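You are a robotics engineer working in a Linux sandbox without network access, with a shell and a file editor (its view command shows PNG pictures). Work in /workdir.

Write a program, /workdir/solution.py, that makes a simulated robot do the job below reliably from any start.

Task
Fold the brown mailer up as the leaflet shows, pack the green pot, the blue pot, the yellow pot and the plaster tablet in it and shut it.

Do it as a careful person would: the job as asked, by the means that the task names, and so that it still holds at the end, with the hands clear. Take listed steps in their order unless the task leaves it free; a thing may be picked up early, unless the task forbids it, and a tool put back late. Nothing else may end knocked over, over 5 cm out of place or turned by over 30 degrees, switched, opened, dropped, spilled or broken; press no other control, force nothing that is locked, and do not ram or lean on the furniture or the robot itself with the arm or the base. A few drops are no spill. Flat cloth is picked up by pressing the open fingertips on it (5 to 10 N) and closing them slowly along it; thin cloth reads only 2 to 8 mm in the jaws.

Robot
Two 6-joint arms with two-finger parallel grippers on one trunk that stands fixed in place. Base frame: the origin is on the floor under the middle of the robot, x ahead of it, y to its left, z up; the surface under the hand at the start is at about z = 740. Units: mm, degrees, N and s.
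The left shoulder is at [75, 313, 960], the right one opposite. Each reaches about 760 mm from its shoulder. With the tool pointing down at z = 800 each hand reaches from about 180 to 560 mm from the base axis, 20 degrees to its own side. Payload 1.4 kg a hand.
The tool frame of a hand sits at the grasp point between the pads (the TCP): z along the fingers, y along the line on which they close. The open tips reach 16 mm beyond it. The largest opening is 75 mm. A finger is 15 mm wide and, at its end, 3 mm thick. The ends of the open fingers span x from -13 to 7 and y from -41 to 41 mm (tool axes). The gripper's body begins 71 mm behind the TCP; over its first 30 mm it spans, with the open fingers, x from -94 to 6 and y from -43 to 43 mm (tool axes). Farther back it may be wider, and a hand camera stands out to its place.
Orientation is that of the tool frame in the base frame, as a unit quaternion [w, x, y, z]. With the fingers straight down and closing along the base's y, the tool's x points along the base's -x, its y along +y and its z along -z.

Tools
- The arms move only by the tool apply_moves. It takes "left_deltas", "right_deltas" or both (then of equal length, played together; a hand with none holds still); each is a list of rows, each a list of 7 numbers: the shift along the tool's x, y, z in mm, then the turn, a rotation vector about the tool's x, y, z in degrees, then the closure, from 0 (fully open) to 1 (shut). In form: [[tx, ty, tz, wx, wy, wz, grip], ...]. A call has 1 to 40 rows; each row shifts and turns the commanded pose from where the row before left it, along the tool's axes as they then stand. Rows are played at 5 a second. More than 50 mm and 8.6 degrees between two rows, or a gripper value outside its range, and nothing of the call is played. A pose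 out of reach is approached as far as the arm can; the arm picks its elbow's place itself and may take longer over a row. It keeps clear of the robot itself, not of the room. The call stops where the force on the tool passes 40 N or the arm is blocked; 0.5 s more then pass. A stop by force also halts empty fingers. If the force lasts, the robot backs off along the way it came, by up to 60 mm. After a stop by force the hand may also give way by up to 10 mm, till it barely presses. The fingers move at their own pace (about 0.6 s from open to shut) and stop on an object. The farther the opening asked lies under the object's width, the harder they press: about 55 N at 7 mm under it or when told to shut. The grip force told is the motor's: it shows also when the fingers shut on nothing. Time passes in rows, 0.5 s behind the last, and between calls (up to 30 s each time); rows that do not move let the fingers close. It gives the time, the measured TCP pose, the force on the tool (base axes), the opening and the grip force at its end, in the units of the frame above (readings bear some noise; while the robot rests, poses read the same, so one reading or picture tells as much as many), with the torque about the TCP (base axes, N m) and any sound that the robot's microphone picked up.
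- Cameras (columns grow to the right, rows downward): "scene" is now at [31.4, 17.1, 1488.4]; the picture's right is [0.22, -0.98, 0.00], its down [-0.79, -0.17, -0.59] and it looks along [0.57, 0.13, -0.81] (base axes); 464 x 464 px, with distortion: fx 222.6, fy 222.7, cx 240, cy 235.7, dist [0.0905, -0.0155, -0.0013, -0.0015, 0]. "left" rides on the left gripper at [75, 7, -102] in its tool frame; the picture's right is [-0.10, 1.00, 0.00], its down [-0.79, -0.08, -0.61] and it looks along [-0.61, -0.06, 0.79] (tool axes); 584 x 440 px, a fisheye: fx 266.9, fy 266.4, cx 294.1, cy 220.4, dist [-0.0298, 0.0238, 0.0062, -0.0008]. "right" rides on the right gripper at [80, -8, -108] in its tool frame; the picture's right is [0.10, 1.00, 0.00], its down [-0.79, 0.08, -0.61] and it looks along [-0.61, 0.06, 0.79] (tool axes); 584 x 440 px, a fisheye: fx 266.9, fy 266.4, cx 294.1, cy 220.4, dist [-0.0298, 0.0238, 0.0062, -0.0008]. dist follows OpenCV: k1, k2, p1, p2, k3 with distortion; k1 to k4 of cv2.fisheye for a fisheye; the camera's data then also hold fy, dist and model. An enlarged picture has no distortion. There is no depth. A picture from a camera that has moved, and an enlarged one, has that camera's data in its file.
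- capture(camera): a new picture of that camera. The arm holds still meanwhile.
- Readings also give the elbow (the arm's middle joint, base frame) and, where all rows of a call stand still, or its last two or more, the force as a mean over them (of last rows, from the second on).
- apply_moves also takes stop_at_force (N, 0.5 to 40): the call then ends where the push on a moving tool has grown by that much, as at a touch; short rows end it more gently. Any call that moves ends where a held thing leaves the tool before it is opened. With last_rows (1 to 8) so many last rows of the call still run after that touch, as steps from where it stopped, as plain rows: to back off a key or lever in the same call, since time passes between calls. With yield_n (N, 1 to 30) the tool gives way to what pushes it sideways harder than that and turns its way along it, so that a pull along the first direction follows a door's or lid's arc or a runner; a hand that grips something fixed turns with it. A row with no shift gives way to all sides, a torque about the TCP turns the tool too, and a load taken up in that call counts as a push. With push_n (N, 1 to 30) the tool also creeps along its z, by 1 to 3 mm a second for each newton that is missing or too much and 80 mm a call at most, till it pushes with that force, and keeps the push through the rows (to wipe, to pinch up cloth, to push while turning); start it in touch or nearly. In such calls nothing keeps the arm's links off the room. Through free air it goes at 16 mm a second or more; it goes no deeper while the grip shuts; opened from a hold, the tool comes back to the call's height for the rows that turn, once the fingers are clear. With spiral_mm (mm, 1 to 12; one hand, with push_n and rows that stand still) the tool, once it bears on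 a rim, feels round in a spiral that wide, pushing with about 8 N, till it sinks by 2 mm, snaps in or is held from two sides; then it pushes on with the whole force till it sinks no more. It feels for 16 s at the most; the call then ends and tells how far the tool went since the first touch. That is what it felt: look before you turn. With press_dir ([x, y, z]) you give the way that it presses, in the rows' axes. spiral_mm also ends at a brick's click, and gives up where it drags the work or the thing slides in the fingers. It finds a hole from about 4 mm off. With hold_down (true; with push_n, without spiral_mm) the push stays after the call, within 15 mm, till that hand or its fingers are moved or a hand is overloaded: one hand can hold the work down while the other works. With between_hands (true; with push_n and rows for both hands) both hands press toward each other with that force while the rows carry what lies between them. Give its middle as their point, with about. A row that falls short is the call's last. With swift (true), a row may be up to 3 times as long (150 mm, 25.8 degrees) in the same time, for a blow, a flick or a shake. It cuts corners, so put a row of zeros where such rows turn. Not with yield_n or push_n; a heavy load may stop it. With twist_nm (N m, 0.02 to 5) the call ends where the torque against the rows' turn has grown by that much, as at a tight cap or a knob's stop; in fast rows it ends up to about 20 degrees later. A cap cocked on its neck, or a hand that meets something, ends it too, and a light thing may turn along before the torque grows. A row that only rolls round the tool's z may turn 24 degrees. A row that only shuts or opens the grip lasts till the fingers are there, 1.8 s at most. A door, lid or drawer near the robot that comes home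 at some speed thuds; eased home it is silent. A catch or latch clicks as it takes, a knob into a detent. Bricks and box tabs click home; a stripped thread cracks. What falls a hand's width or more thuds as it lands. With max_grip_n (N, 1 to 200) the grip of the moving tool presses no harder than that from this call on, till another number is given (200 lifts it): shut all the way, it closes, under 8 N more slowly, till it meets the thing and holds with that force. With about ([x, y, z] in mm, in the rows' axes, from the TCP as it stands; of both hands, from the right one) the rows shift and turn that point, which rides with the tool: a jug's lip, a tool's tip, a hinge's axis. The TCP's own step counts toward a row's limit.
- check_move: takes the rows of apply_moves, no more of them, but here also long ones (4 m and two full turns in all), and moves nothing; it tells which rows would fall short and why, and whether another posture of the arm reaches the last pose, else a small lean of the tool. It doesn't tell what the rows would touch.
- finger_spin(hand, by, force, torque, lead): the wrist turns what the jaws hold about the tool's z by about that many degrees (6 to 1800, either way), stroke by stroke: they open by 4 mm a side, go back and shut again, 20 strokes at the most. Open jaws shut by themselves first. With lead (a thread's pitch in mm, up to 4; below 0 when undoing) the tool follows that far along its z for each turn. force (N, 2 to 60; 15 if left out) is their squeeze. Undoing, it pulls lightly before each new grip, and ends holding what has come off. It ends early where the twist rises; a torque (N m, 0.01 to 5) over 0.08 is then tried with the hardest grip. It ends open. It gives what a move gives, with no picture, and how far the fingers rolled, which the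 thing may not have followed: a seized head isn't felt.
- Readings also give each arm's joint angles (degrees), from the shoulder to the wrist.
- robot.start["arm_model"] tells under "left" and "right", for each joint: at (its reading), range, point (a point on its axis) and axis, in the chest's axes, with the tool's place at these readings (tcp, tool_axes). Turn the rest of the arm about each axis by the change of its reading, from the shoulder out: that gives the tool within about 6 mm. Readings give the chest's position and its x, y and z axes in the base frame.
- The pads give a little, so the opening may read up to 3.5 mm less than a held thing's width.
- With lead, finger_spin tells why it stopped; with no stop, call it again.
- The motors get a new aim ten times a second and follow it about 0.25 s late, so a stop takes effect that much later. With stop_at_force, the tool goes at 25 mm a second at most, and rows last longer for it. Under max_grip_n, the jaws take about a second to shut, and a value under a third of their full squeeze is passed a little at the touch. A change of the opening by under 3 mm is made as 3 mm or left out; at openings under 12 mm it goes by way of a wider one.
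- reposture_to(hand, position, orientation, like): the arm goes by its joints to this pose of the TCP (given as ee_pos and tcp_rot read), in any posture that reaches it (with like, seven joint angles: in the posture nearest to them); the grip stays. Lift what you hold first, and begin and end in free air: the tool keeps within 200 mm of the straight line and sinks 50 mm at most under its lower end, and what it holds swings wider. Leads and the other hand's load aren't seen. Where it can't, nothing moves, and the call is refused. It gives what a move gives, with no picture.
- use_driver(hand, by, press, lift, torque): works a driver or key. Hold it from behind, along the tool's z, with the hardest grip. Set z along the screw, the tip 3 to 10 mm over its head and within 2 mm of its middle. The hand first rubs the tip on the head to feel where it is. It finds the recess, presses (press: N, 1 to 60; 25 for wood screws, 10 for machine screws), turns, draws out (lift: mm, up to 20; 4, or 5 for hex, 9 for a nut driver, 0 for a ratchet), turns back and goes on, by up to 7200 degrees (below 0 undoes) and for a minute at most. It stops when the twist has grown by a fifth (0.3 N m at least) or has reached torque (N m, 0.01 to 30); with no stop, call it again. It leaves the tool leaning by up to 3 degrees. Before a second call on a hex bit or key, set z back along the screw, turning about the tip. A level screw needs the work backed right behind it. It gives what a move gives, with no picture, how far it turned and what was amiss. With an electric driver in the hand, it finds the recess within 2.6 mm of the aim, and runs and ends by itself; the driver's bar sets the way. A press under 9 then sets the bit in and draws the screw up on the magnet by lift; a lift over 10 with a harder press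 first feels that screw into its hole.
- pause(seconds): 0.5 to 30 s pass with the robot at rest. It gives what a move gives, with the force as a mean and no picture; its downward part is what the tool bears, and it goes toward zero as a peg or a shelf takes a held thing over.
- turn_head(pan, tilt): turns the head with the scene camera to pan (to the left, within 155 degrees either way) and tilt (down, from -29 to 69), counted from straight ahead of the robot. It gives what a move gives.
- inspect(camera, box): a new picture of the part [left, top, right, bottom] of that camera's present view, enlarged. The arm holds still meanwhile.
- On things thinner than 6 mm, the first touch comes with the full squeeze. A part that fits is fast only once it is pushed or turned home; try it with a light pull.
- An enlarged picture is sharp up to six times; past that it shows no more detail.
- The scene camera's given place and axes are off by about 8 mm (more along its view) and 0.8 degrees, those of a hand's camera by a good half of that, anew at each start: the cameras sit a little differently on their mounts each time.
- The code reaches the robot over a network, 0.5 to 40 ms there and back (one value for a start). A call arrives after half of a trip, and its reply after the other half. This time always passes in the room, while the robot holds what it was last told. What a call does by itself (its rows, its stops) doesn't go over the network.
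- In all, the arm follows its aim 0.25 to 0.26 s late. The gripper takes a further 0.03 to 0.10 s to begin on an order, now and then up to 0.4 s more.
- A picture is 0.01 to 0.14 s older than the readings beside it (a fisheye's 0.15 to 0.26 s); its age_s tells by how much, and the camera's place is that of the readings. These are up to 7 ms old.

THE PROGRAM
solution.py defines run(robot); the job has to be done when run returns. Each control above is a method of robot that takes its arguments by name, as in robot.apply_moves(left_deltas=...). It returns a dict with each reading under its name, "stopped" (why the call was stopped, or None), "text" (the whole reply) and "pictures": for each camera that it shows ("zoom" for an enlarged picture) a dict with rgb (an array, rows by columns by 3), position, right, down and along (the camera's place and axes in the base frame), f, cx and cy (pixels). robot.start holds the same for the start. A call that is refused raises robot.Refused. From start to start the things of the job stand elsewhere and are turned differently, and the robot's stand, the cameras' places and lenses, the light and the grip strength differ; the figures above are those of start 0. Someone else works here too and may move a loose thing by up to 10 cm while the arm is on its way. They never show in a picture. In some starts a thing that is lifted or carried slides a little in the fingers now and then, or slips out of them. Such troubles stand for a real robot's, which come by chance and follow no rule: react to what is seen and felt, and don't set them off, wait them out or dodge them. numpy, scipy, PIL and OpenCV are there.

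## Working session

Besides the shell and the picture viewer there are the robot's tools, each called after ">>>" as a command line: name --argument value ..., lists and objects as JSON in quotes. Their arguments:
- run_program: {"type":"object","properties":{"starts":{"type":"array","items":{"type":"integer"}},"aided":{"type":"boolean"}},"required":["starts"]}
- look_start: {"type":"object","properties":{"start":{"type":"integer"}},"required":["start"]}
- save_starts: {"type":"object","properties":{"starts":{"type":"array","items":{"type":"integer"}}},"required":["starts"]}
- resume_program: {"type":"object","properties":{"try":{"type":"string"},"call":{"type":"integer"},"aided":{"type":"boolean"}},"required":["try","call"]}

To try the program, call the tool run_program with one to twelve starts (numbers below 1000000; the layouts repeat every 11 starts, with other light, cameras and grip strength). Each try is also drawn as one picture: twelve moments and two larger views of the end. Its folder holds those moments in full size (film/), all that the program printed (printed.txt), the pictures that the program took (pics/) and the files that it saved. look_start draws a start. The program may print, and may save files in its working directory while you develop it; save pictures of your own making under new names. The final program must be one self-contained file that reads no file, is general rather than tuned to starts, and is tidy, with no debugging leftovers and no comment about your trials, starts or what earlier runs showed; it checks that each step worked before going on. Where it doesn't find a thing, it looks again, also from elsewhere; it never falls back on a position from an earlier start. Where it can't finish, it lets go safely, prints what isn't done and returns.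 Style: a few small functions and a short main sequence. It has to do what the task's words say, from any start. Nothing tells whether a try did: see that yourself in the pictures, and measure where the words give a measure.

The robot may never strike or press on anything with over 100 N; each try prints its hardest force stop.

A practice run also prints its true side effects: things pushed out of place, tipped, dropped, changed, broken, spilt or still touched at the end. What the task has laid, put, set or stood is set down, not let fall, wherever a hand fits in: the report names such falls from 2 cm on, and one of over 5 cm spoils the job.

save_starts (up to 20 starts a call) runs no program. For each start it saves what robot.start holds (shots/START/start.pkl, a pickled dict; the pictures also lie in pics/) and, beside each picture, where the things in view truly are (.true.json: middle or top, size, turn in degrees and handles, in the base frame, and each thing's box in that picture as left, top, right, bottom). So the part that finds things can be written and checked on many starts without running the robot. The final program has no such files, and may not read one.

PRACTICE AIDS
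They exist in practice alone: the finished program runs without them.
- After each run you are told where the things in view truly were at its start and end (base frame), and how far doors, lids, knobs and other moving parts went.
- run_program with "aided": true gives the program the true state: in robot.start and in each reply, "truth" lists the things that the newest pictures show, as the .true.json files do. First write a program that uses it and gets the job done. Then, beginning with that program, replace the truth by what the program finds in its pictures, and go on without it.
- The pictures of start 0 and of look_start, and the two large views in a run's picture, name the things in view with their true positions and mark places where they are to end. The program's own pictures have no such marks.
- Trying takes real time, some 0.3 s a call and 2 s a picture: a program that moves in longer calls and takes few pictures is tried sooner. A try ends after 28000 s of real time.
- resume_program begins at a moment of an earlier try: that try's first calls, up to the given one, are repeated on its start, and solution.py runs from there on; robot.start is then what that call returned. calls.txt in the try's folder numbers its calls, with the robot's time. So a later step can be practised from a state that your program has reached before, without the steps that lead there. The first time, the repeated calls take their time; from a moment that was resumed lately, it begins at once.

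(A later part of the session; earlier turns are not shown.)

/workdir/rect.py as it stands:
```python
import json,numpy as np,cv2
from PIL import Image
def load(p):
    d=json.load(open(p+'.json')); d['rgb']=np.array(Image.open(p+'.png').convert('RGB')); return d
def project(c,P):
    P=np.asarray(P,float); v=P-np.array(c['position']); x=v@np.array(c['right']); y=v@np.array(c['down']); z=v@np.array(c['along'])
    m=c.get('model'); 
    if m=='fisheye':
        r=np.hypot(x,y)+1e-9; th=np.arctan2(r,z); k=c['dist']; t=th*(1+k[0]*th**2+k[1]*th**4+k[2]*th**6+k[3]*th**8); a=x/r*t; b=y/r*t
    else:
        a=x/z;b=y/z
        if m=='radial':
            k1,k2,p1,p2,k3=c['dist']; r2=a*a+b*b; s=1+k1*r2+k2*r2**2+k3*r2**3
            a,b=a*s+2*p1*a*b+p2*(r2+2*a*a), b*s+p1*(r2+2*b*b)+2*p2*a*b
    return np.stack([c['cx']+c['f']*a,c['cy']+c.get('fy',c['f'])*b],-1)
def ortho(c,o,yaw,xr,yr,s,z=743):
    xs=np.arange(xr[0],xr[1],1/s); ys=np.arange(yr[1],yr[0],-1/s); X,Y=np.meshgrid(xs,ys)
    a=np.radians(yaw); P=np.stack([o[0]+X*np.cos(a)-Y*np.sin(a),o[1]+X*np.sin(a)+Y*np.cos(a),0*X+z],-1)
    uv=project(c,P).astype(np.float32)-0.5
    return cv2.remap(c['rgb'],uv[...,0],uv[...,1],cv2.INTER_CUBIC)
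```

View /workdir/m.png

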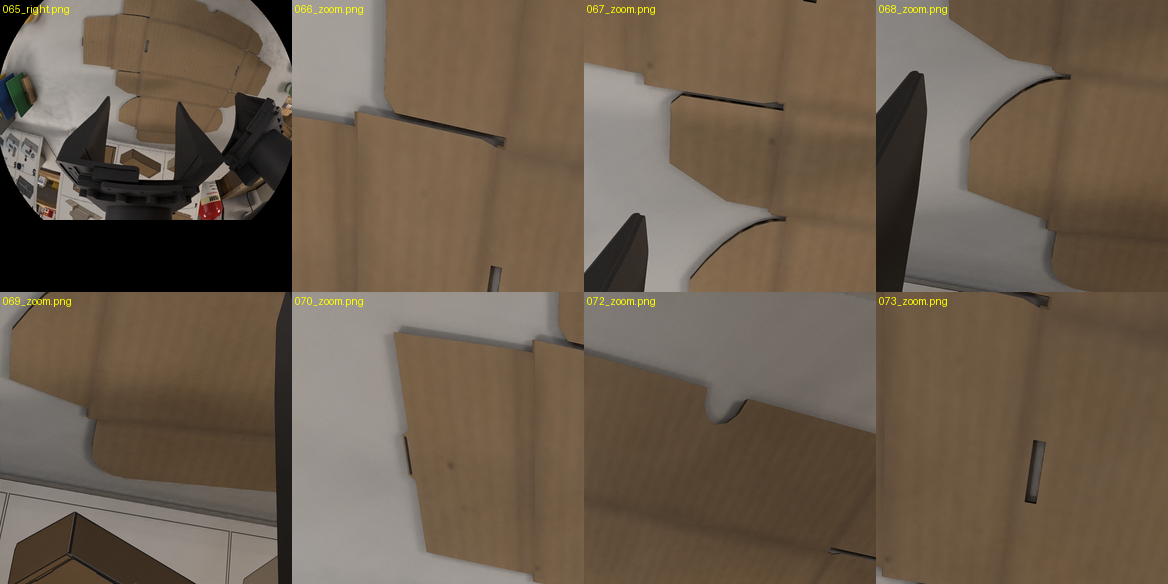

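```bash
cd /workdir; ls
```

```text
__pycache__
all_scene.png
clear.py
dev.py
dry.py
exp_front.py
guard.pkl
kin.py
last_backup.pkl
last_earsL.pkl
last_earsR.pkl
last_earsR2.pkl
last_pinched.pkl
last_preR.pkl
last_rolled.pkl
last_rolled2.pkl
last_rolledL.pkl
last_top.pkl
last_up.pkl
last_walls.pkl
lib.py
log.pkl
m.png
model.py
mont.py
pics
rect.py
runs
shots
showlog.py
solution.py
start0
state_backup.pkl
state_earsL.pkl
state_earsR.pkl
state_earsR2.pkl
state_flat.pkl
state_pinched.pkl
state_preR.pkl
state_rolled.pkl
state_rolled2.pkl
state_rolledL.pkl
state_top.pkl
state_up.pkl
state_walls.pkl
steps.py
stiff.pkl
t1.py
t2.py
t3.py
```

```bash
cd /workdir; cat lib.py dev.py
```

```text
import numpy as np, time, pickle, os
from scipy.spatial.transform import Rotation as Ro
np.set_printoptions(precision=1,suppress=True,linewidth=200)
def quat(q): return Ro.from_quat([q[1],q[2],q[3],q[0]]).as_matrix()
def rv(v): return Ro.from_rotvec(np.radians(v)).as_matrix()
def logr(R): return np.degrees(Ro.from_matrix(R).as_rotvec())
DOWN=np.diag([-1.,1,-1])
class Halt(Exception): pass
class Bot:
    def __init__(s,robot):
        s.r=robot; s.last=robot.start
        s.p={h:np.array(s.last[h+'_ee_pos'],float) for h in ('left','right')}
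        s.R={h:quat(s.last[h+'_tcp_rot']) for h in s.p}
        s.g={h:0. for h in s.p}
        from kin import Kin
        st=pickle.load(open('/workdir/shots/0/start.pkl','rb')); s.k={h:Kin(st,h) for h in s.p}
    def q(s,h): return np.array(s.last[h+'_joint angles'])[[0,1,3,4,5,6]]
    def goj(s,h,p,R,g=None,**kw):
        g=s.g[h] if g is None else g; k=s.k[h]
        q0=k.ik(s.p[h],s.R[h],s.q(h))[0]; q1,e,m=k.ik(np.array(p,float),R,q0)
        assert e<1 and m>0,(q1,e,m)
        n=int(np.abs(q1-q0).max()/5)+1
        way=[(*k.fk(q0+(q1-q0)*i/n)[:2],g) for i in range(1,n)]+[(np.array(p,float),R,g)]
        return s.path(h,way,astep=8.5,**kw)
    def path(s,h,way,step=40,astep=7,**kw):
        rows,s.p[h],s.R[h]=s.rows(h,way,step,astep); s.g[h]=way[-1][2]
        for i in range(0,len(rows),40):
            s.last=s.r.apply_moves(**{h+'_deltas':[[float(x) for x in r] for r in rows[i:i+40]]},**kw)
            if s.last['stopped'] and 'stop_at_force' not in kw: print(s.last['text'][:1200]); s.r.capture(camera='scene'); s.r.capture(camera=h); raise Halt
        s.show(h)
        return s.last
    def pos(s,h): return np.array(s.last[h+'_ee_pos'])
    def rot(s,h): return quat(s.last[h+'_tcp_rot'])
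    def rows(s,h,way,step=40,astep=7):
        p,R=s.p[h],s.R[h]; out=[]
        for q,Q,g in way:
            n=int(max(1,np.ceil(np.linalg.norm(q-p)/step),np.ceil(np.linalg.norm(logr(R.T@Q))/astep)))
            w=logr(R.T@Q)/n; d=(q-p)/n
            for i in range(n):
                out.append([*(R.T@d),*w,g]); R=R@rv(w)
            p=q
        return out,p,R
    def go(s,h,p=None,R=None,g=None,step=40,**kw):
        p=s.p[h] if p is None else np.array(p,float); R=s.R[h] if R is None else R; g=s.g[h] if g is None else g
        rows,s.p[h],s.R[h]=s.rows(h,[(p,R,g)],step); s.g[h]=g
        for i in range(0,len(rows),40):
            s.last=s.r.apply_moves(**{h+'_deltas':[[float(x) for x in r] for r in rows[i:i+40]]},**kw)
        s.show(h)
        return s.last
    def show(s,h):
        l=s.last
        print(h,'t',l['clock'],'cmd',s.p[h],'err',s.pos(h)-s.p[h],logr(s.rot(h)@s.R[h].T),'F',np.array(l[h+'_ft_force']),'w',l[h+'_grip_width'],'q',l[h+'_joint angles'],l['stopped'] or '')
def unit(v): v=np.array(v,float); return v/np.linalg.norm(v)
def tool(z,x):
    z=unit(z); x=np.array(x,float); x=unit(x-z*(x@z)); return np.array([x,np.cross(z,x),z]).T
from rect import project
def zoom(b,cam,P,half,robot=None):
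    c=b.r.capture(camera=cam)['pictures'][cam]
    u=np.clip(project(c,P),half,np.array(c['rgb'].shape[1::-1])-half); r=b.r.inspect(camera=cam,box=[float(u[0]-half),float(u[1]-half*c['rgb'].shape[0]/c['rgb'].shape[1]),float(u[0]+half),float(u[1]+half*c['rgb'].shape[0]/c['rgb'].shape[1])]); return r
def angles(r):
    return {t['name'][13:].replace('left ','L').replace('right ','R').replace(' wall',''):t['now'] for t in r.get('truth',[]) if 'now' in t and t['name'].startswith('brown')}
class Frame:
    def __init__(s,x,y,yaw): s.o=np.array([x,y,740.]); s.R=rv([0,0,yaw])
    def __call__(s,*p): return s.o+s.R@np.array(p,float).ravel()
    def tool(s,z,x): return s.R@tool(z,x)
    def inv(s,p): return s.R.T@(p-s.o)
def truthframe(r):
    t=[t for t in r['truth'] if t['name']=='brown mailer'][0]; return Frame(*t['centre'][:2],t['yaw'])
from lib import *
import atexit
def sph(lean,az):
    "direction `lean` degrees off straight down, toward azimuth az in the mailer frame (0=+u, 90=+v)"
    l,a=np.radians([lean,az]); return np.array([np.sin(l)*np.cos(a),np.sin(l)*np.sin(a),-np.cos(l)])
KP=np.array([80,80,80,10,10,10.]); FRIC=np.array([.25,.8,.65,.6,.5,.3])
class Dev(Bot):
    def __init__(s,robot):
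        super().__init__(robot); s.M=truthframe(robot.start) if any(t['name']=='brown mailer' for t in robot.start.get('truth',[])) else None
        s.log=[]; s.want={}; s.qd={}; s.dirn={h:np.zeros(6) for h in s.p}; s.side={'left':0,'right':0}; s.A={}
        for h in s.p: s.g[h]=float(np.clip(1-s.last[h+'_grip_width']/75,0,1))
    def show(s,h):
        l=s.last; s.log.append((h,s.p[h].copy(),s.R[h].copy(),s.q(h),l[h+'_ft_force'],l[h+'_wrist_torque'])); s.A.update(angles(l))
        for k in l:
            if k[:4] not in('left','righ','ches','head','trut','pict','cloc','text','stop'): print('KEY',k,l[k])
        if l['stopped']: print('STOP',l['stopped'][:150])
        for k in l:
            if 'out of reach' in k: print('SHORT',k[:5],l[k][:120]); s.p[h]=s.pos(h); s.R[h]=s.rot(h); s.short=True
    def save(s): pickle.dump(s.log,open('log.pkl','wb'))
    def off(s,h,g=None): 
        g=s.g[h] if g is None else g
        return np.array([1,s.side[h]*37.5*(1-g),16])
    def tip(s,h): return s.M.inv(s.pos(h)+s.rot(h)@s.off(h))
    def pose(s,h,p,R,g):
        R=s.M.R@R; return s.M(*p)-R@s.off(h,g),R,g
    def J(s,h,p,R,g=None,**k):
        g=s.g[h] if g is None else g; return s.goj(h,*s.pose(h,p,R,g),**k)
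    def T(s,h,p,R=None,g=None,step=15,**k):
        g=s.g[h] if g is None else g; R=s.M.R.T@s.R[h] if R is None else R
        return s.path(h,[s.pose(h,p,R,g)],step=step,**k)
    def P(s,h,way,step=15,**k): return s.path(h,[s.pose(h,p,R,s.g[h] if g is None else g) for p,R,g in way],step=step,**k)
    def aim(s,h,p,R,g,F,q,fr=1):
        k=s.k[h]; P,Q,g=s.pose(h,p,R,g); q1,e,m=k.ik(P,Q,q); assert e<1 and m>0,(h,p,q1,e,m)
        d=q1-q; s.dirn[h]=np.where(np.abs(d)>.15,np.sign(d),s.dirn[h])
        F=s.M.R@np.array(F,float); J=k.jac(q1); J[:3]/=1000
        dq=np.degrees(J.T@np.r_[F,np.cross(Q@s.off(h,g)/1000,F)]/KP)+fr*FRIC*s.dirn[h]
        return q1,(*k.fk(q1+dq)[:2],g)
    def W(s,h,way,step=15,astep=7,fr=.8,**kw):
        "way: (tip,R,g,F); None keeps the last"
        q=s.qd.get(h); q=s.q(h) if q is None else q; out=[]
        for w in way:
            w=list(w)+[None]*(4-len(w)); o=s.want.get(h)
            p,R,g,F=[a if a is not None else o[i] for i,a in enumerate(w[:3])]+[w[3] if w[3] is not None else (0,0,0)]
            q,c=s.aim(h,p,R,g,F,q,fr); out.append(c); s.want[h]=(np.array(p,float),R,g,F)
        s.qd[h]=q; return s.path(h,out,step=step,astep=astep,**kw)
    def G(s,h,p,R,g=None,**k):
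        g=s.g[h] if g is None else g; r=s.J(h,p,R,g,**k); s.want[h]=(np.array(p,float),R,g,(0,0,0)); s.qd[h]=s.k[h].ik(s.p[h],s.R[h],s.q(h))[0]; return r
    def see(s,cam='scene',box=None):
        r=s.r.inspect(camera=cam,box=box) if box else s.r.capture(camera=cam); s.A.update(angles(r)); s.last=r if 'left_ee_pos' in r else dict(s.last,truth=r.get('truth',[])); return r
    def sync(s,r=None):
        try: s.M=truthframe(r or s.last)
        except IndexError: print('no truth frame')
    def box(s):
        t=[t for t in s.last.get('truth',[]) if t['name']=='brown mailer']
        return f" box{np.round(s.M.inv(np.array(t[0]['centre']))).astype(int)} yaw{t[0]['yaw']} tilt{t[0].get('tilt')}" if t else ''
    def sb(s,h,*names): return f"tip{np.round(s.tip(h)).astype(int)} {[round(s.A.get(n,-99)) for n in names]}"+s.box()
    def st(s,h,*names):
        try: m=truthframe(s.last); d=s.M.inv(m.o); d[2]=logr(s.M.R.T@m.R)[2]
        except IndexError: d=None
        return f"tip{np.round(s.tip(h)).astype(int)} {[round(s.A.get(n,-99)) for n in names]}"+(f" moved{d}" if d is not None and np.abs(d).max()>1.5 else '')
def spin(a): return [np.cos(np.radians(a)),np.sin(np.radians(a)),0]
L,R='left','right'
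SG={L:-1,R:1}
BASE=Frame(0,0,0)
def radial(h,P,lean=None,roll=0,lo=0):
    "base-frame tool leaning away from the shoulder; roll 0 = camera toward the shoulder"
    d=np.array(P[:2])-[60,-300*SG[h]]; az=np.degrees(np.arctan2(d[1],d[0]))
    if lean is None: lean=float(np.clip((np.hypot(*d)-455)/4.4,lo,45))
    return tool(sph(lean,az),spin(az+180))@rv([0,0,roll])
def thing(r,name): return [t for t in r['truth'] if t['name']==name][0]
def W2(s,ways,fr=.8,step=25,**kw):
    "both hands together"
    D={h+'_deltas':[] for h in ways}
    for seg in zip(*ways.values()):
        C={}
        for h,(p,Q,g,F) in zip(ways,seg): s.qd[h],C[h]=s.aim(h,p,Q,g,F,s.qd[h],fr); s.want[h]=(np.array(p,float),Q,g,F)
        n=max(len(s.rows(h,[C[h]],step,7)[0]) for h in ways)
        for h,(p,Q,g) in C.items():
            w=logr(s.R[h].T@Q)/n; d=(p-s.p[h])/n
            for i in range(n): D[h+'_deltas'].append([float(x) for x in(*(s.R[h].T@d),*w,g)]); s.R[h]=s.R[h]@rv(w)
            s.p[h]=p; s.g[h]=g
    for i in range(0,len(D['left_deltas']),40): s.last=s.r.apply_moves(**{k:v[i:i+40] for k,v in D.items()},**kw)
    s.show(L); return s.last
Dev.W2=W2
def setM(s,M):
    for h,(p,Q,g,F) in list(s.want.items()):
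        T=M.R.T@s.M.R; s.want[h]=(M.inv(s.M(*p)),T@Q,g,T@np.array(F,float))
    s.M=M
Dev.setM=setM
def e(t): t=np.radians(t); return np.array([0,-np.cos(t),np.sin(t)])
def n_(t): return e(t+90)
def wallpt(u,beta,theta,r): return np.array([u,49,1.5])+98.2*e(beta)+r*e(theta)
def walltool(h,theta,lean): return rv([90-theta,0,0])@rv([0,SG[h]*lean,0])@tool([0,0,-1],[SG[h],0,0])
DRY=False
def dump(b,name):
    if DRY: return
    b.last=b.r.pause(seconds=.5); pickle.dump({k:v for k,v in b.last.items() if k!='pictures'},open(f'/workdir/last_{name}.pkl','wb')); print('DUMP',name,b.last['clock'])
    d={k:v for k,v in b.__dict__.items() if k not in('r','last','log','k')}; pickle.dump(d,open(f'/workdir/state_{name}.pkl','wb'))
def restore(b,name): b.__dict__.update(pickle.load(open(f'/workdir/state_{name}.pkl','rb')))
```

```bash
cd /workdir; cat steps.py; cat model.py
```

```text
from dev import *
def park(b,h,P,Q,yaw=None):
    b.setM(BASE); A=radial(h,P); az=lambda p:np.degrees(np.arctan2(p[1]+300*SG[h],p[0]-60))
    B=rv([0,0,az(Q)-az(P)])@A
    b.G(h,(*P,90),A,0.1); b.W(h,[((*P,30),),((*P,6),)],step=15)
    b.W(h,[((*P,6),None,1)],max_grip_n=20); w=b.last[h+'_grip_width']
    b.W(h,[((*P,70),)],step=25); b.G(h,(*Q,70),B); b.W(h,[((*Q,18),)]); b.W(h,[((*Q,5),)],step=5)
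    b.W(h,[((*Q,5),None,.2)],max_grip_n=200); b.W(h,[((*Q,90),)],step=25); print('parked w',w)
def drag(b,M0,M1,turn,N=14):
    "one stroke from frame M0 to M1 (turn = yaw change)"
    b.setM(BASE); c0,c1=M0(0,45,0),M1(0,45,0); n=int(max(np.linalg.norm(c1-c0)/12,abs(turn)/5))+2; ways={}
    for h in (L,R):
        pts=[(c0+(c1-c0)*t+90*np.array(spin(-SG[h]*90+turn*(t-.5))))*[1,1,0]+[0,0,3] for t in np.linspace(0,1,n)]
        ways[h]=[(p,radial(h,p,lo=15),1,.3*N*unit(pts[min(i+1,n-1)]-pts[max(i-1,0)])+[0,0,-N]) for i,p in enumerate(pts)]
        b.G(h,pts[0]+[0,0,60],ways[h][0][1],1)
    at=lambda i,zs,F=(0,0,0):{h:[(w[i][0]+[0,0,z],w[i][1],1,F) for z in zs] for h,w in ways.items()}
    b.W2(at(0,[40,22,12,8,4,0])); b.W2(at(0,[0],(0,0,-N/2))); b.W2(at(0,[0],(0,0,-N))); b.W2(ways); b.W2(at(-1,[0],(0,0,-N/2))); b.W2(at(-1,[5,30,60]))
def lift(b,U=-40,lean=30,T=50):
    WT=lambda tt,ln,yaw:rv([0,0,yaw])@walltool(L,tt,ln)
    Q=WT(76,-8,15); b.side[L]=-np.sign(Q[2,1]); b.G(L,(U,-112,50),Q,.15); H=(35,82)
    RH=tool(sph(22,165),spin(-25)); b.G(R,(*H,70),RH,1); b.W(R,[((*H,12),)]); b.W(R,[((*H,2),)],step=4); b.W(R,[((*H,2),None,None,(0,-2,-22))],step=25); b.see(L)
    b.W(L,[((U,-110,8),)]); b.W(L,[((U,-110,0),None,None,(0,0,-3))],step=4); z0=b.tip(L)[2]
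    b.W(L,[((U,-100,z0),None,None,(0,0,-3)),((U,-100,z0),None,None,(0,6,-3))],step=8); dv=b.tip(L)[1]+100; print('z0',z0,'dv',dv,b.box())
    for seg in ([(0,76,-8,15,51,6),(2,76,-8,15,51,6),(4,76,0,15,51,6)],[(5,76,15,15,51,6),(5,76,30,15,51,6)],[(6,66,30,5,51,6),(8,56,30,0,51,6)],[(14,52,30,0,51,6),(20,50,30,0,50,6)],[(28,50,30,0,46,5),(36,T,lean,0,36,3),(44,T,lean,0,26,1),(T,T,lean,0,20,0)]):
        b.W(L,[(wallpt(U,t,t,r)-1.5*n_(t)+(0,dv*(t<40),z0*(t<40)),WT(tt,ln,yaw),None,-f*e(t)+(.5+t/60)*n_(t)) for t,tt,ln,yaw,r,f in seg],step=8)
        print(b.sb(L,'front','back','lid'))
        if seg[0][0]==14: b.W(R,[((*H,2),None,None,(0,-3,-14))],step=25)
    b.see(L)
    b.W(L,[(wallpt(U,T,T,20),None,g,1.5*n_(T)) for g in(.35,.55,.75,.9,1,1)]); b.side[L]=0
    print('pinch',b.sb(L,'front','back','lid'),b.last['left_grip_width'])
    b.W(R,[((*H,5),),((60,90,60),),((220,60,120),)],step=30)
def held(h,x,y,az,beta,theta,F=(0,0,0),U=-40,r=20,lean=30,dz=0):
    Q=rv([0,0,az-90]); return np.array([x,y,dz])+Q@wallpt(U,beta,theta,r),Q@walltool(h,theta,lean),1,Q@np.array(F,float)
def pitch(b):
    b.setM(BASE); S=lambda m='':print(m,b.sb(L,'front','back','lid'))
    b.W(L,[held(L,406-22*t,27-52*t,-2+60*t,50+10*t,50+15*t,dz=8) for t in np.linspace(0,1,7)])
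    b.W(L,[held(L,400-.53*d,-.85*d,58,t,t,(0,1.5,-4)) for t,d in zip(range(70,141,10),(30,30,25,15,5,0,0,0))]+[held(L,400,0,58,156,156,(0,0,-10))]); b.last=b.r.pause(seconds=5); b.show(L); S('top')
    b.W(L,[held(L,400,0,58,t,t,dz=z) for t,z in((135,5),(120,15),(105,20),(90,20),(75,20))],step=20); S('back'); b.W(L,[held(L,400,0,58-58*t,70-50*t,75+15*t,dz=12) for t in np.linspace(0,1,8)]+[held(L,400,0,0,8,90,dz=5)],step=20)
    b.W(L,[held(L,400,0,0,0,85,(0,0,-8))],step=8); S('down')
from model import at
def grip(b,h):
    "remember where the holder has the front wall"
    b.hold=(h,b.tip(h)[0],b.tip(h)[2]-1.5,b.tip(h)[1]-wallpt(0,0,85,b.tip(h)[2]-1.5)[1]); print('hold',b.hold)
def hold(b,beta,theta,N=10):
    h,U,r,dv=b.hold; Mh=getattr(b,'Mh',b.M); T=b.M.R.T@Mh.R
    return (b.M.inv(Mh(*(wallpt(U,beta,theta,r)+[0,dv,0]))),T@walltool(h,theta,30),1,np.array([0,0,-N]))
def look(b,cam):
    import dev
    b.see(cam)
    if dev.DRY: return
    try:
        t=thing(b.last,'brown mailer'); M=truthframe(b.last); M.o=M(0,-49*(1-np.cos(np.radians(t['tilt']))),0); b.setM(M)
    except IndexError: print('no box')
def mir(h,Q):
    "tool of the right hand -> the mirrored one for the left hand"
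    return Q if h==R else np.diag([-1,1,1])@Q@np.diag([1,-1,1])
def ears(b,h,order=('front','back')):
    s=SG[h]; n='R' if s>0 else 'L'; b.side[h]=0
    for w in order:
        sv=-1 if w=='front' else 1; ear=n+w+' ear'; Q=mir(h,tool(sph(35,170 if w=='front' else 155),spin(0 if w=='front' else 15)))
        tip=lambda a,r=24,off=5:at({'front':b.A['front'],'back':b.A['back'],ear:a},ear,s*(99.7+r),sv*(49+31),-off)
        b.G(h,tip(-30,30)+[s*50,0,50],Q,1); look(b,h); b.W(h,[(tip(-30,28),)],step=20); print('start',b.tip(h)-tip(-30,28))
        b.W(h,[(tip(a),) for a in range(-10,136,15)]+[(tip(148,26,0),None,None,1.5*unit(tip(150)-tip(140)))],step=10); b.see(h)
        b.last=b.r.pause(seconds=3); b.show(h); print(ear,b.sb(h,ear,'front','back'))
        b.W(h,[(tip(a,28,8),) for a in(115,90,60)]+[(tip(50,30,10)+[s*30,0,60],)],step=20); b.see(h); print(ear,'rest',b.sb(h,ear,'front','back'))
def roll(b,h):
    s=SG[h]; n='R' if s>0 else 'L'; o=b.hold[0]; V=-20; names=(n+'outer',n+'wall top',n+'inner',n+'front ear',n+'back ear','front','back')
    RT=lambda lean:mir(h,rv([0,lean,0])@rv([15,0,0])@tool([0,0,-1],[0,-1,0]))
    b.side[h]=np.sign(RT(45)[2,1]); pt=lambda u,z,lean,w,F=(0,0,0):((s*u,V,z),RT(lean),1-w/75,np.array(F)*[s,1,1])
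    S=lambda m='':print(m,b.sb(h,*names),b.last[h+'_grip_width'])
    b.G(h,*pt(240,50,45,0)[:3]); b.W(o,[hold(b,10,80,0),hold(b,22,85,0),hold(b,36,90,0)]); b.see(h); S('pitched')
    b.W(h,[pt(225,14,45,0),pt(196,12,45,0),pt(190,30,45,0)],step=10); S('under')
    b.W(o,[hold(b,22,80,0),hold(b,10,72,0),hold(b,0,72,10)]); b.see(h); S('laid')
    b.W(h,[pt(178,48,45,0),pt(170,58,45,15),pt(160,68,45,35),pt(150,74,45,58)],step=10); S('opened')
    b.W(h,[pt(130,82,45,58),pt(110,84,45,58),pt(92,80,45,58)],step=10); b.see(h); S('up')
    b.W(o,[hold(b,0,82),hold(b,0,90)]); S('front up')
    for p in((78,75,45,58),(65,69,45,58),(62,53,31,52),(67,35,18,41),(80,23,9,26),(95,18,0,11),(98,18,0,0)):
        b.W(h,[pt(*p)],step=8); b.see(h); S(p)
    b.see()

def names(h): n='R' if h==R else 'L'; return (n+'outer',n+'wall top',n+'inner',n+'front ear',n+'back ear','front','back','lid')
def backup(b):
    S=lambda m='':print(m,b.sb(L,*names(R)),b.last['left_grip_width'])
    p,Q=b.tip(L),b.want[L][1]; b.W(L,[(p,Q,1),(p,Q,.7),(p+[-30,0,60],Q,.7),(p+[-130,0,90],Q,.5)],step=20); b.see(L); S('released')
    ear=lambda a,u=-122,r=20:np.array([u,49,1.5])+r*e(180-a); a=b.A['back']; Q=walltool(L,100,42)
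    b.G(L,ear(a,-190,70),Q,.45); b.see(L); b.W(L,[(ear(a,-150,40),),(ear(a),)],step=12); b.see(L); S('at ear')
    b.W(L,[(ear(a),None,g) for g in(.7,.85,1,1)]); S('pinched')
    for t in(85,90,95):
        b.W(L,[(ear(t),walltool(L,180-t,42),1,(0,0,-10))],step=8); S(t)
    b.see(L); b.W(L,[(ear(90),walltool(L,90,42),1),(ear(90),None,.6),(ear(90,-190,70),None,.6)]); b.see(L); S('left')
def tilt(b,h,ang,N=0):
    "the holder of a side wall rolls the box about that wall's foot"
    p,Q=b.side_hold; Z=rv([0,SG[h]*ang,0]); c=np.array([SG[h]*104,0,0]); return (c+Z@(p-c),Z@Q,1,(0,0,-N))
def roll2(b,h,V=-20):
    s=SG[h]; o=L if h==R else R
    RT=lambda lean:mir(h,rv([0,lean,0])@rv([22,0,0])@tool([0,0,-1],[0,-1,0]))
    b.side[h]=np.sign(RT(45)[2,1]); pt=lambda u,z,lean,w,F=(0,0,0):((s*u,V,z),RT(lean),1-w/75,np.array(F)*[s,1,1])
    S=lambda m='':print(m,b.sb(h,*names(h)),b.last[h+'_grip_width'])
    b.G(h,*pt(250,60,45,0)[:3]); b.W(o,[tilt(b,o,5),tilt(b,o,10)]); b.see(h); S('tilted')
    b.W(h,[pt(228,14,45,0),pt(194,12,45,0),pt(190,30,45,0)],step=10); S('under')
    b.W(o,[tilt(b,o,4),tilt(b,o,0,10)]); S('laid')
    b.W(h,[pt(178,48,45,0),pt(170,58,45,15),pt(160,68,45,35),pt(150,74,45,58)],step=10); S('opened')
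    b.W(h,[pt(130,82,45,58),pt(110,84,45,58),pt(92,80,45,58)],step=10); b.see(h); S('up')
    for p in((78,75,45,58),(65,69,45,58),(62,53,31,52),(67,35,18,41),(80,23,9,26),(95,18,0,11),(98,18,0,0)):
        b.W(h,[pt(*p)],step=8); S(p)
    b.see(h); print(b.last['text'][-300:])
def sidetool(b,h,V=-20,vl=15):
    s=SG[h]; RT=lambda lean:mir(h,rv([0,lean,0])@rv([vl,0,0])@tool([0,0,-1],[0,-1,0]))
    return RT,(lambda u,z,lean,w,F=(0,0,0):((s*u,V,z),RT(lean),1-w/75,np.array(F)*[s,1,1]))
def precrease(b,h):
    o=b.hold[0]; RT,pt=sidetool(b,h,-15); b.side[h]=0; S=lambda m='':print(m,b.sb(h,*names(h)))
    b.G(h,*pt(250,50,45,0)[:3]); b.W(o,[hold(b,10,80,0),hold(b,25,88,0)]); look(b,h); S('pitched')
    b.W(h,[pt(225,10,45,0),pt(194,9,45,0),pt(190,26,45,0)],step=10); S('under')
    b.W(o,[hold(b,10,85,0),hold(b,0,85,10)]); S('laid')
    arc=lambda a,r=38,F=0:pt(154.5+r*np.cos(np.radians(a))+4*np.sin(np.radians(a)),1.5+r*np.sin(np.radians(a))-4*np.cos(np.radians(a)),45,0,(0,0,-F))
    b.W(h,[arc(a) for a in range(45,166,15)]+[arc(168,38,1.5)],step=10); b.see(h); S('over')
    b.last=b.r.pause(seconds=3); b.show(h); b.W(h,[arc(a,42) for a in(140,110,80)]+[pt(200,60,45,0)],step=20); b.see(h); S('rest')
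def roll3(b,h):
    o=b.hold[0]; RT,pt=sidetool(b,h); up=np.sign(RT(45)[2,1]); S=lambda m='':print(m,b.sb(h,*names(h)),b.last[h+'_grip_width'])
    b.side[h]=-up; b.G(h,*pt(200,50,45,72)[:3]); b.W(o,[hold(b,10,80,0),hold(b,25,88,0)]); look(b,h); S('pitched')
    b.W(h,[pt(180,8,45,72),pt(145,7,45,72),pt(140,16,45,72)],step=10); S('under')
    b.W(o,[hold(b,10,88,0),hold(b,0,92,10)]); look(b,h); S('laid')
    b.W(h,[pt(130,22,45,72),pt(118,26,45,72),pt(108,28,45,66)],step=10); b.see(h); S('up')
    b.side[h]=up
    for p in((62,72,45,62),(62,53,31,52),(67,35,18,41),(80,23,10,26),(92,18,3,14),(95,18,2,10.5)):
        b.W(h,[pt(*p)],step=8); S(p)
    b.see(h); print(b.last['text'][-200:])
def roll4(b,h):
    o=b.hold[0]; RT,pt=sidetool(b,h); b.side[h]=np.sign(RT(45)[2,1]); S=lambda m='':print(m,b.sb(h,*names(h)),b.last[h+'_grip_width'])
    b.G(h,*pt(270,60,45,0)[:3]); b.W(o,[hold(b,t,90,0) for t in(10,20,30)]); look(b,h); S('pitched')
    b.W(h,[pt(228,12,45,0),pt(196,10,45,0),pt(190,28,45,0)],step=10); S('under')
    b.W(o,[hold(b,15,82,0),hold(b,5,75,0),hold(b,0,75,10)]); look(b,h); S('laid')
    b.W(h,[pt(178,48,45,0),pt(170,58,45,15),pt(160,68,45,35),pt(150,74,45,58)],step=10); S('opened')
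    b.W(h,[pt(130,82,45,58),pt(110,84,45,58),pt(92,80,45,58)],step=10); S('up')
    b.W(o,[hold(b,0,85),hold(b,0,95)]); look(b,'scene'); S('front up'); dump(b,'up')
    for p in((78,75,45,58),(65,69,45,58),(62,53,31,52),(67,35,18,41),(80,23,10,26),(90,18,3,16),(94,18,2,12),(96,18,2,9)):
        b.W(h,[pt(*p)],step=8); S(p)
    print(b.last['text'][-200:])

def nudge(b,h):
    s=SG[h]; Q=mir(h,tool(sph(55,170),spin(0))); b.side[h]=0; S=lambda m='':print(m,b.sb(h,*names(h)))
    p=lambda a,u=112,off=7:at({'back':a},'lid',s*u,160,-off)
    b.G(h,p(60,190),Q,1); look(b,'scene'); b.W(h,[(p(60),)],step=20); b.W(h,[(p(a),) for a in(66,72,78,84,87)],step=10); S('pushed')
    b.W(h,[(p(a),) for a in(80,72,64)]+[(p(64,190),)],step=10); S('rest')
import numpy as np
from lib import rv
# name: (parent, hinge point, outward direction, outline in the flat blank)
def mirror(P): return [(-u,v) for u,v in P]
def sym(P): return P+mirror(P)[::-1]
PANELS={'base':(None,(0,0),(0,0),sym([(103,-49.2),(103,49)])),
 'front':('base',(0,-49.2),(0,-1),sym([(0,-89),(8,-92),(11,-100),(99.7,-100),(99.7,-49.2)])),
 'back':('base',(0,49),(0,1),sym([(99.7,49),(99.7,100.3)])),
 'lid':('back',(0,100.3),(0,1),sym([(91.7,100.3),(91.7,194.4)])),
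 'tuck':('lid',(0,194.4),(0,1),sym([(87,194.4),(87,219),(84,229),(77,236),(67,239)]))}
for s,n in((1,'R'),(-1,'L')):
    m=(lambda P:P) if s>0 else mirror
    PANELS.update({n+'front ear':('front',(s*99.7,0),(s,0),m([(99.7,-51),(144,-51),(144,-82),(120,-98),(99.7,-98)])),
     n+'back ear':('back',(s*99.7,0),(s,0),m([(99.7,51),(144,51),(144,82),(120,98),(99.7,98)])),
     n+'outer':('base',(s*103.3,0),(s,0),m([(103.3,-50),(154.5,-50),(154.5,50),(103.3,50)])),
     n+'wall top':(n+'outer',(s*154.5,0),(s,0),m([(154.5,-46),(161.2,-46),(161.2,46),(154.5,46)])),
     n+'inner':(n+'wall top',(s*161.2,0),(s,0),m([(161.2,-46),(210,-43.5),(210,-10),(212.5,-10),(212.5,10),(210,10),(210,43.5),(161.2,46)])),
     n+'lid wing':('lid',(s*91.7,0),(s,0),m([(91.7,102),(107,107),(121,118),(130,131),(133,142),(133,172),(91.7,188)]))})
def frames(A):
    T={}
    for n,(par,p,d,_) in PANELS.items():
        if par is None: T[n]=(np.eye(3),np.array([0,0,1.5])); continue
        Q=rv(np.cross([*d,0],[0,0,1])*A.get(n,0)); p=np.array([*p,0.]); Rp,tp=T[par]; T[n]=(Rp@Q,tp+Rp@(p-Q@p))
    return T
def outline(A):
    return {n:np.c_[PANELS[n][3],np.zeros(len(PANELS[n][3]))]@Q.T+t for n,(Q,t) in frames(A).items()}
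import cv2
def _fill(P,st=4):
    P=np.array(P,np.float32); g=np.stack(np.meshgrid(np.arange(P[:,0].min(),P[:,0].max()+.1,st),np.arange(P[:,1].min(),P[:,1].max()+.1,st)),-1).reshape(-1,2)
    g=[x for x in g if cv2.pointPolygonTest(P,(float(x[0]),float(x[1])),False)>=0]+[a+(b-a)*t for a,b in zip(P,np.roll(P,1,0)) for t in np.linspace(0,1,int(np.linalg.norm(b-a)/st)+2)]
    return np.c_[np.array(g),np.zeros(len(g))]
FILL={n:_fill(v[3]) for n,v in PANELS.items()}
def clouds(A): return {n:FILL[n]@Q.T+t for n,(Q,t) in frames(A).items()}
def at(A,n,u,v,w=0): Q,t=frames(A)[n]; return Q@[u,v,w]+t
```

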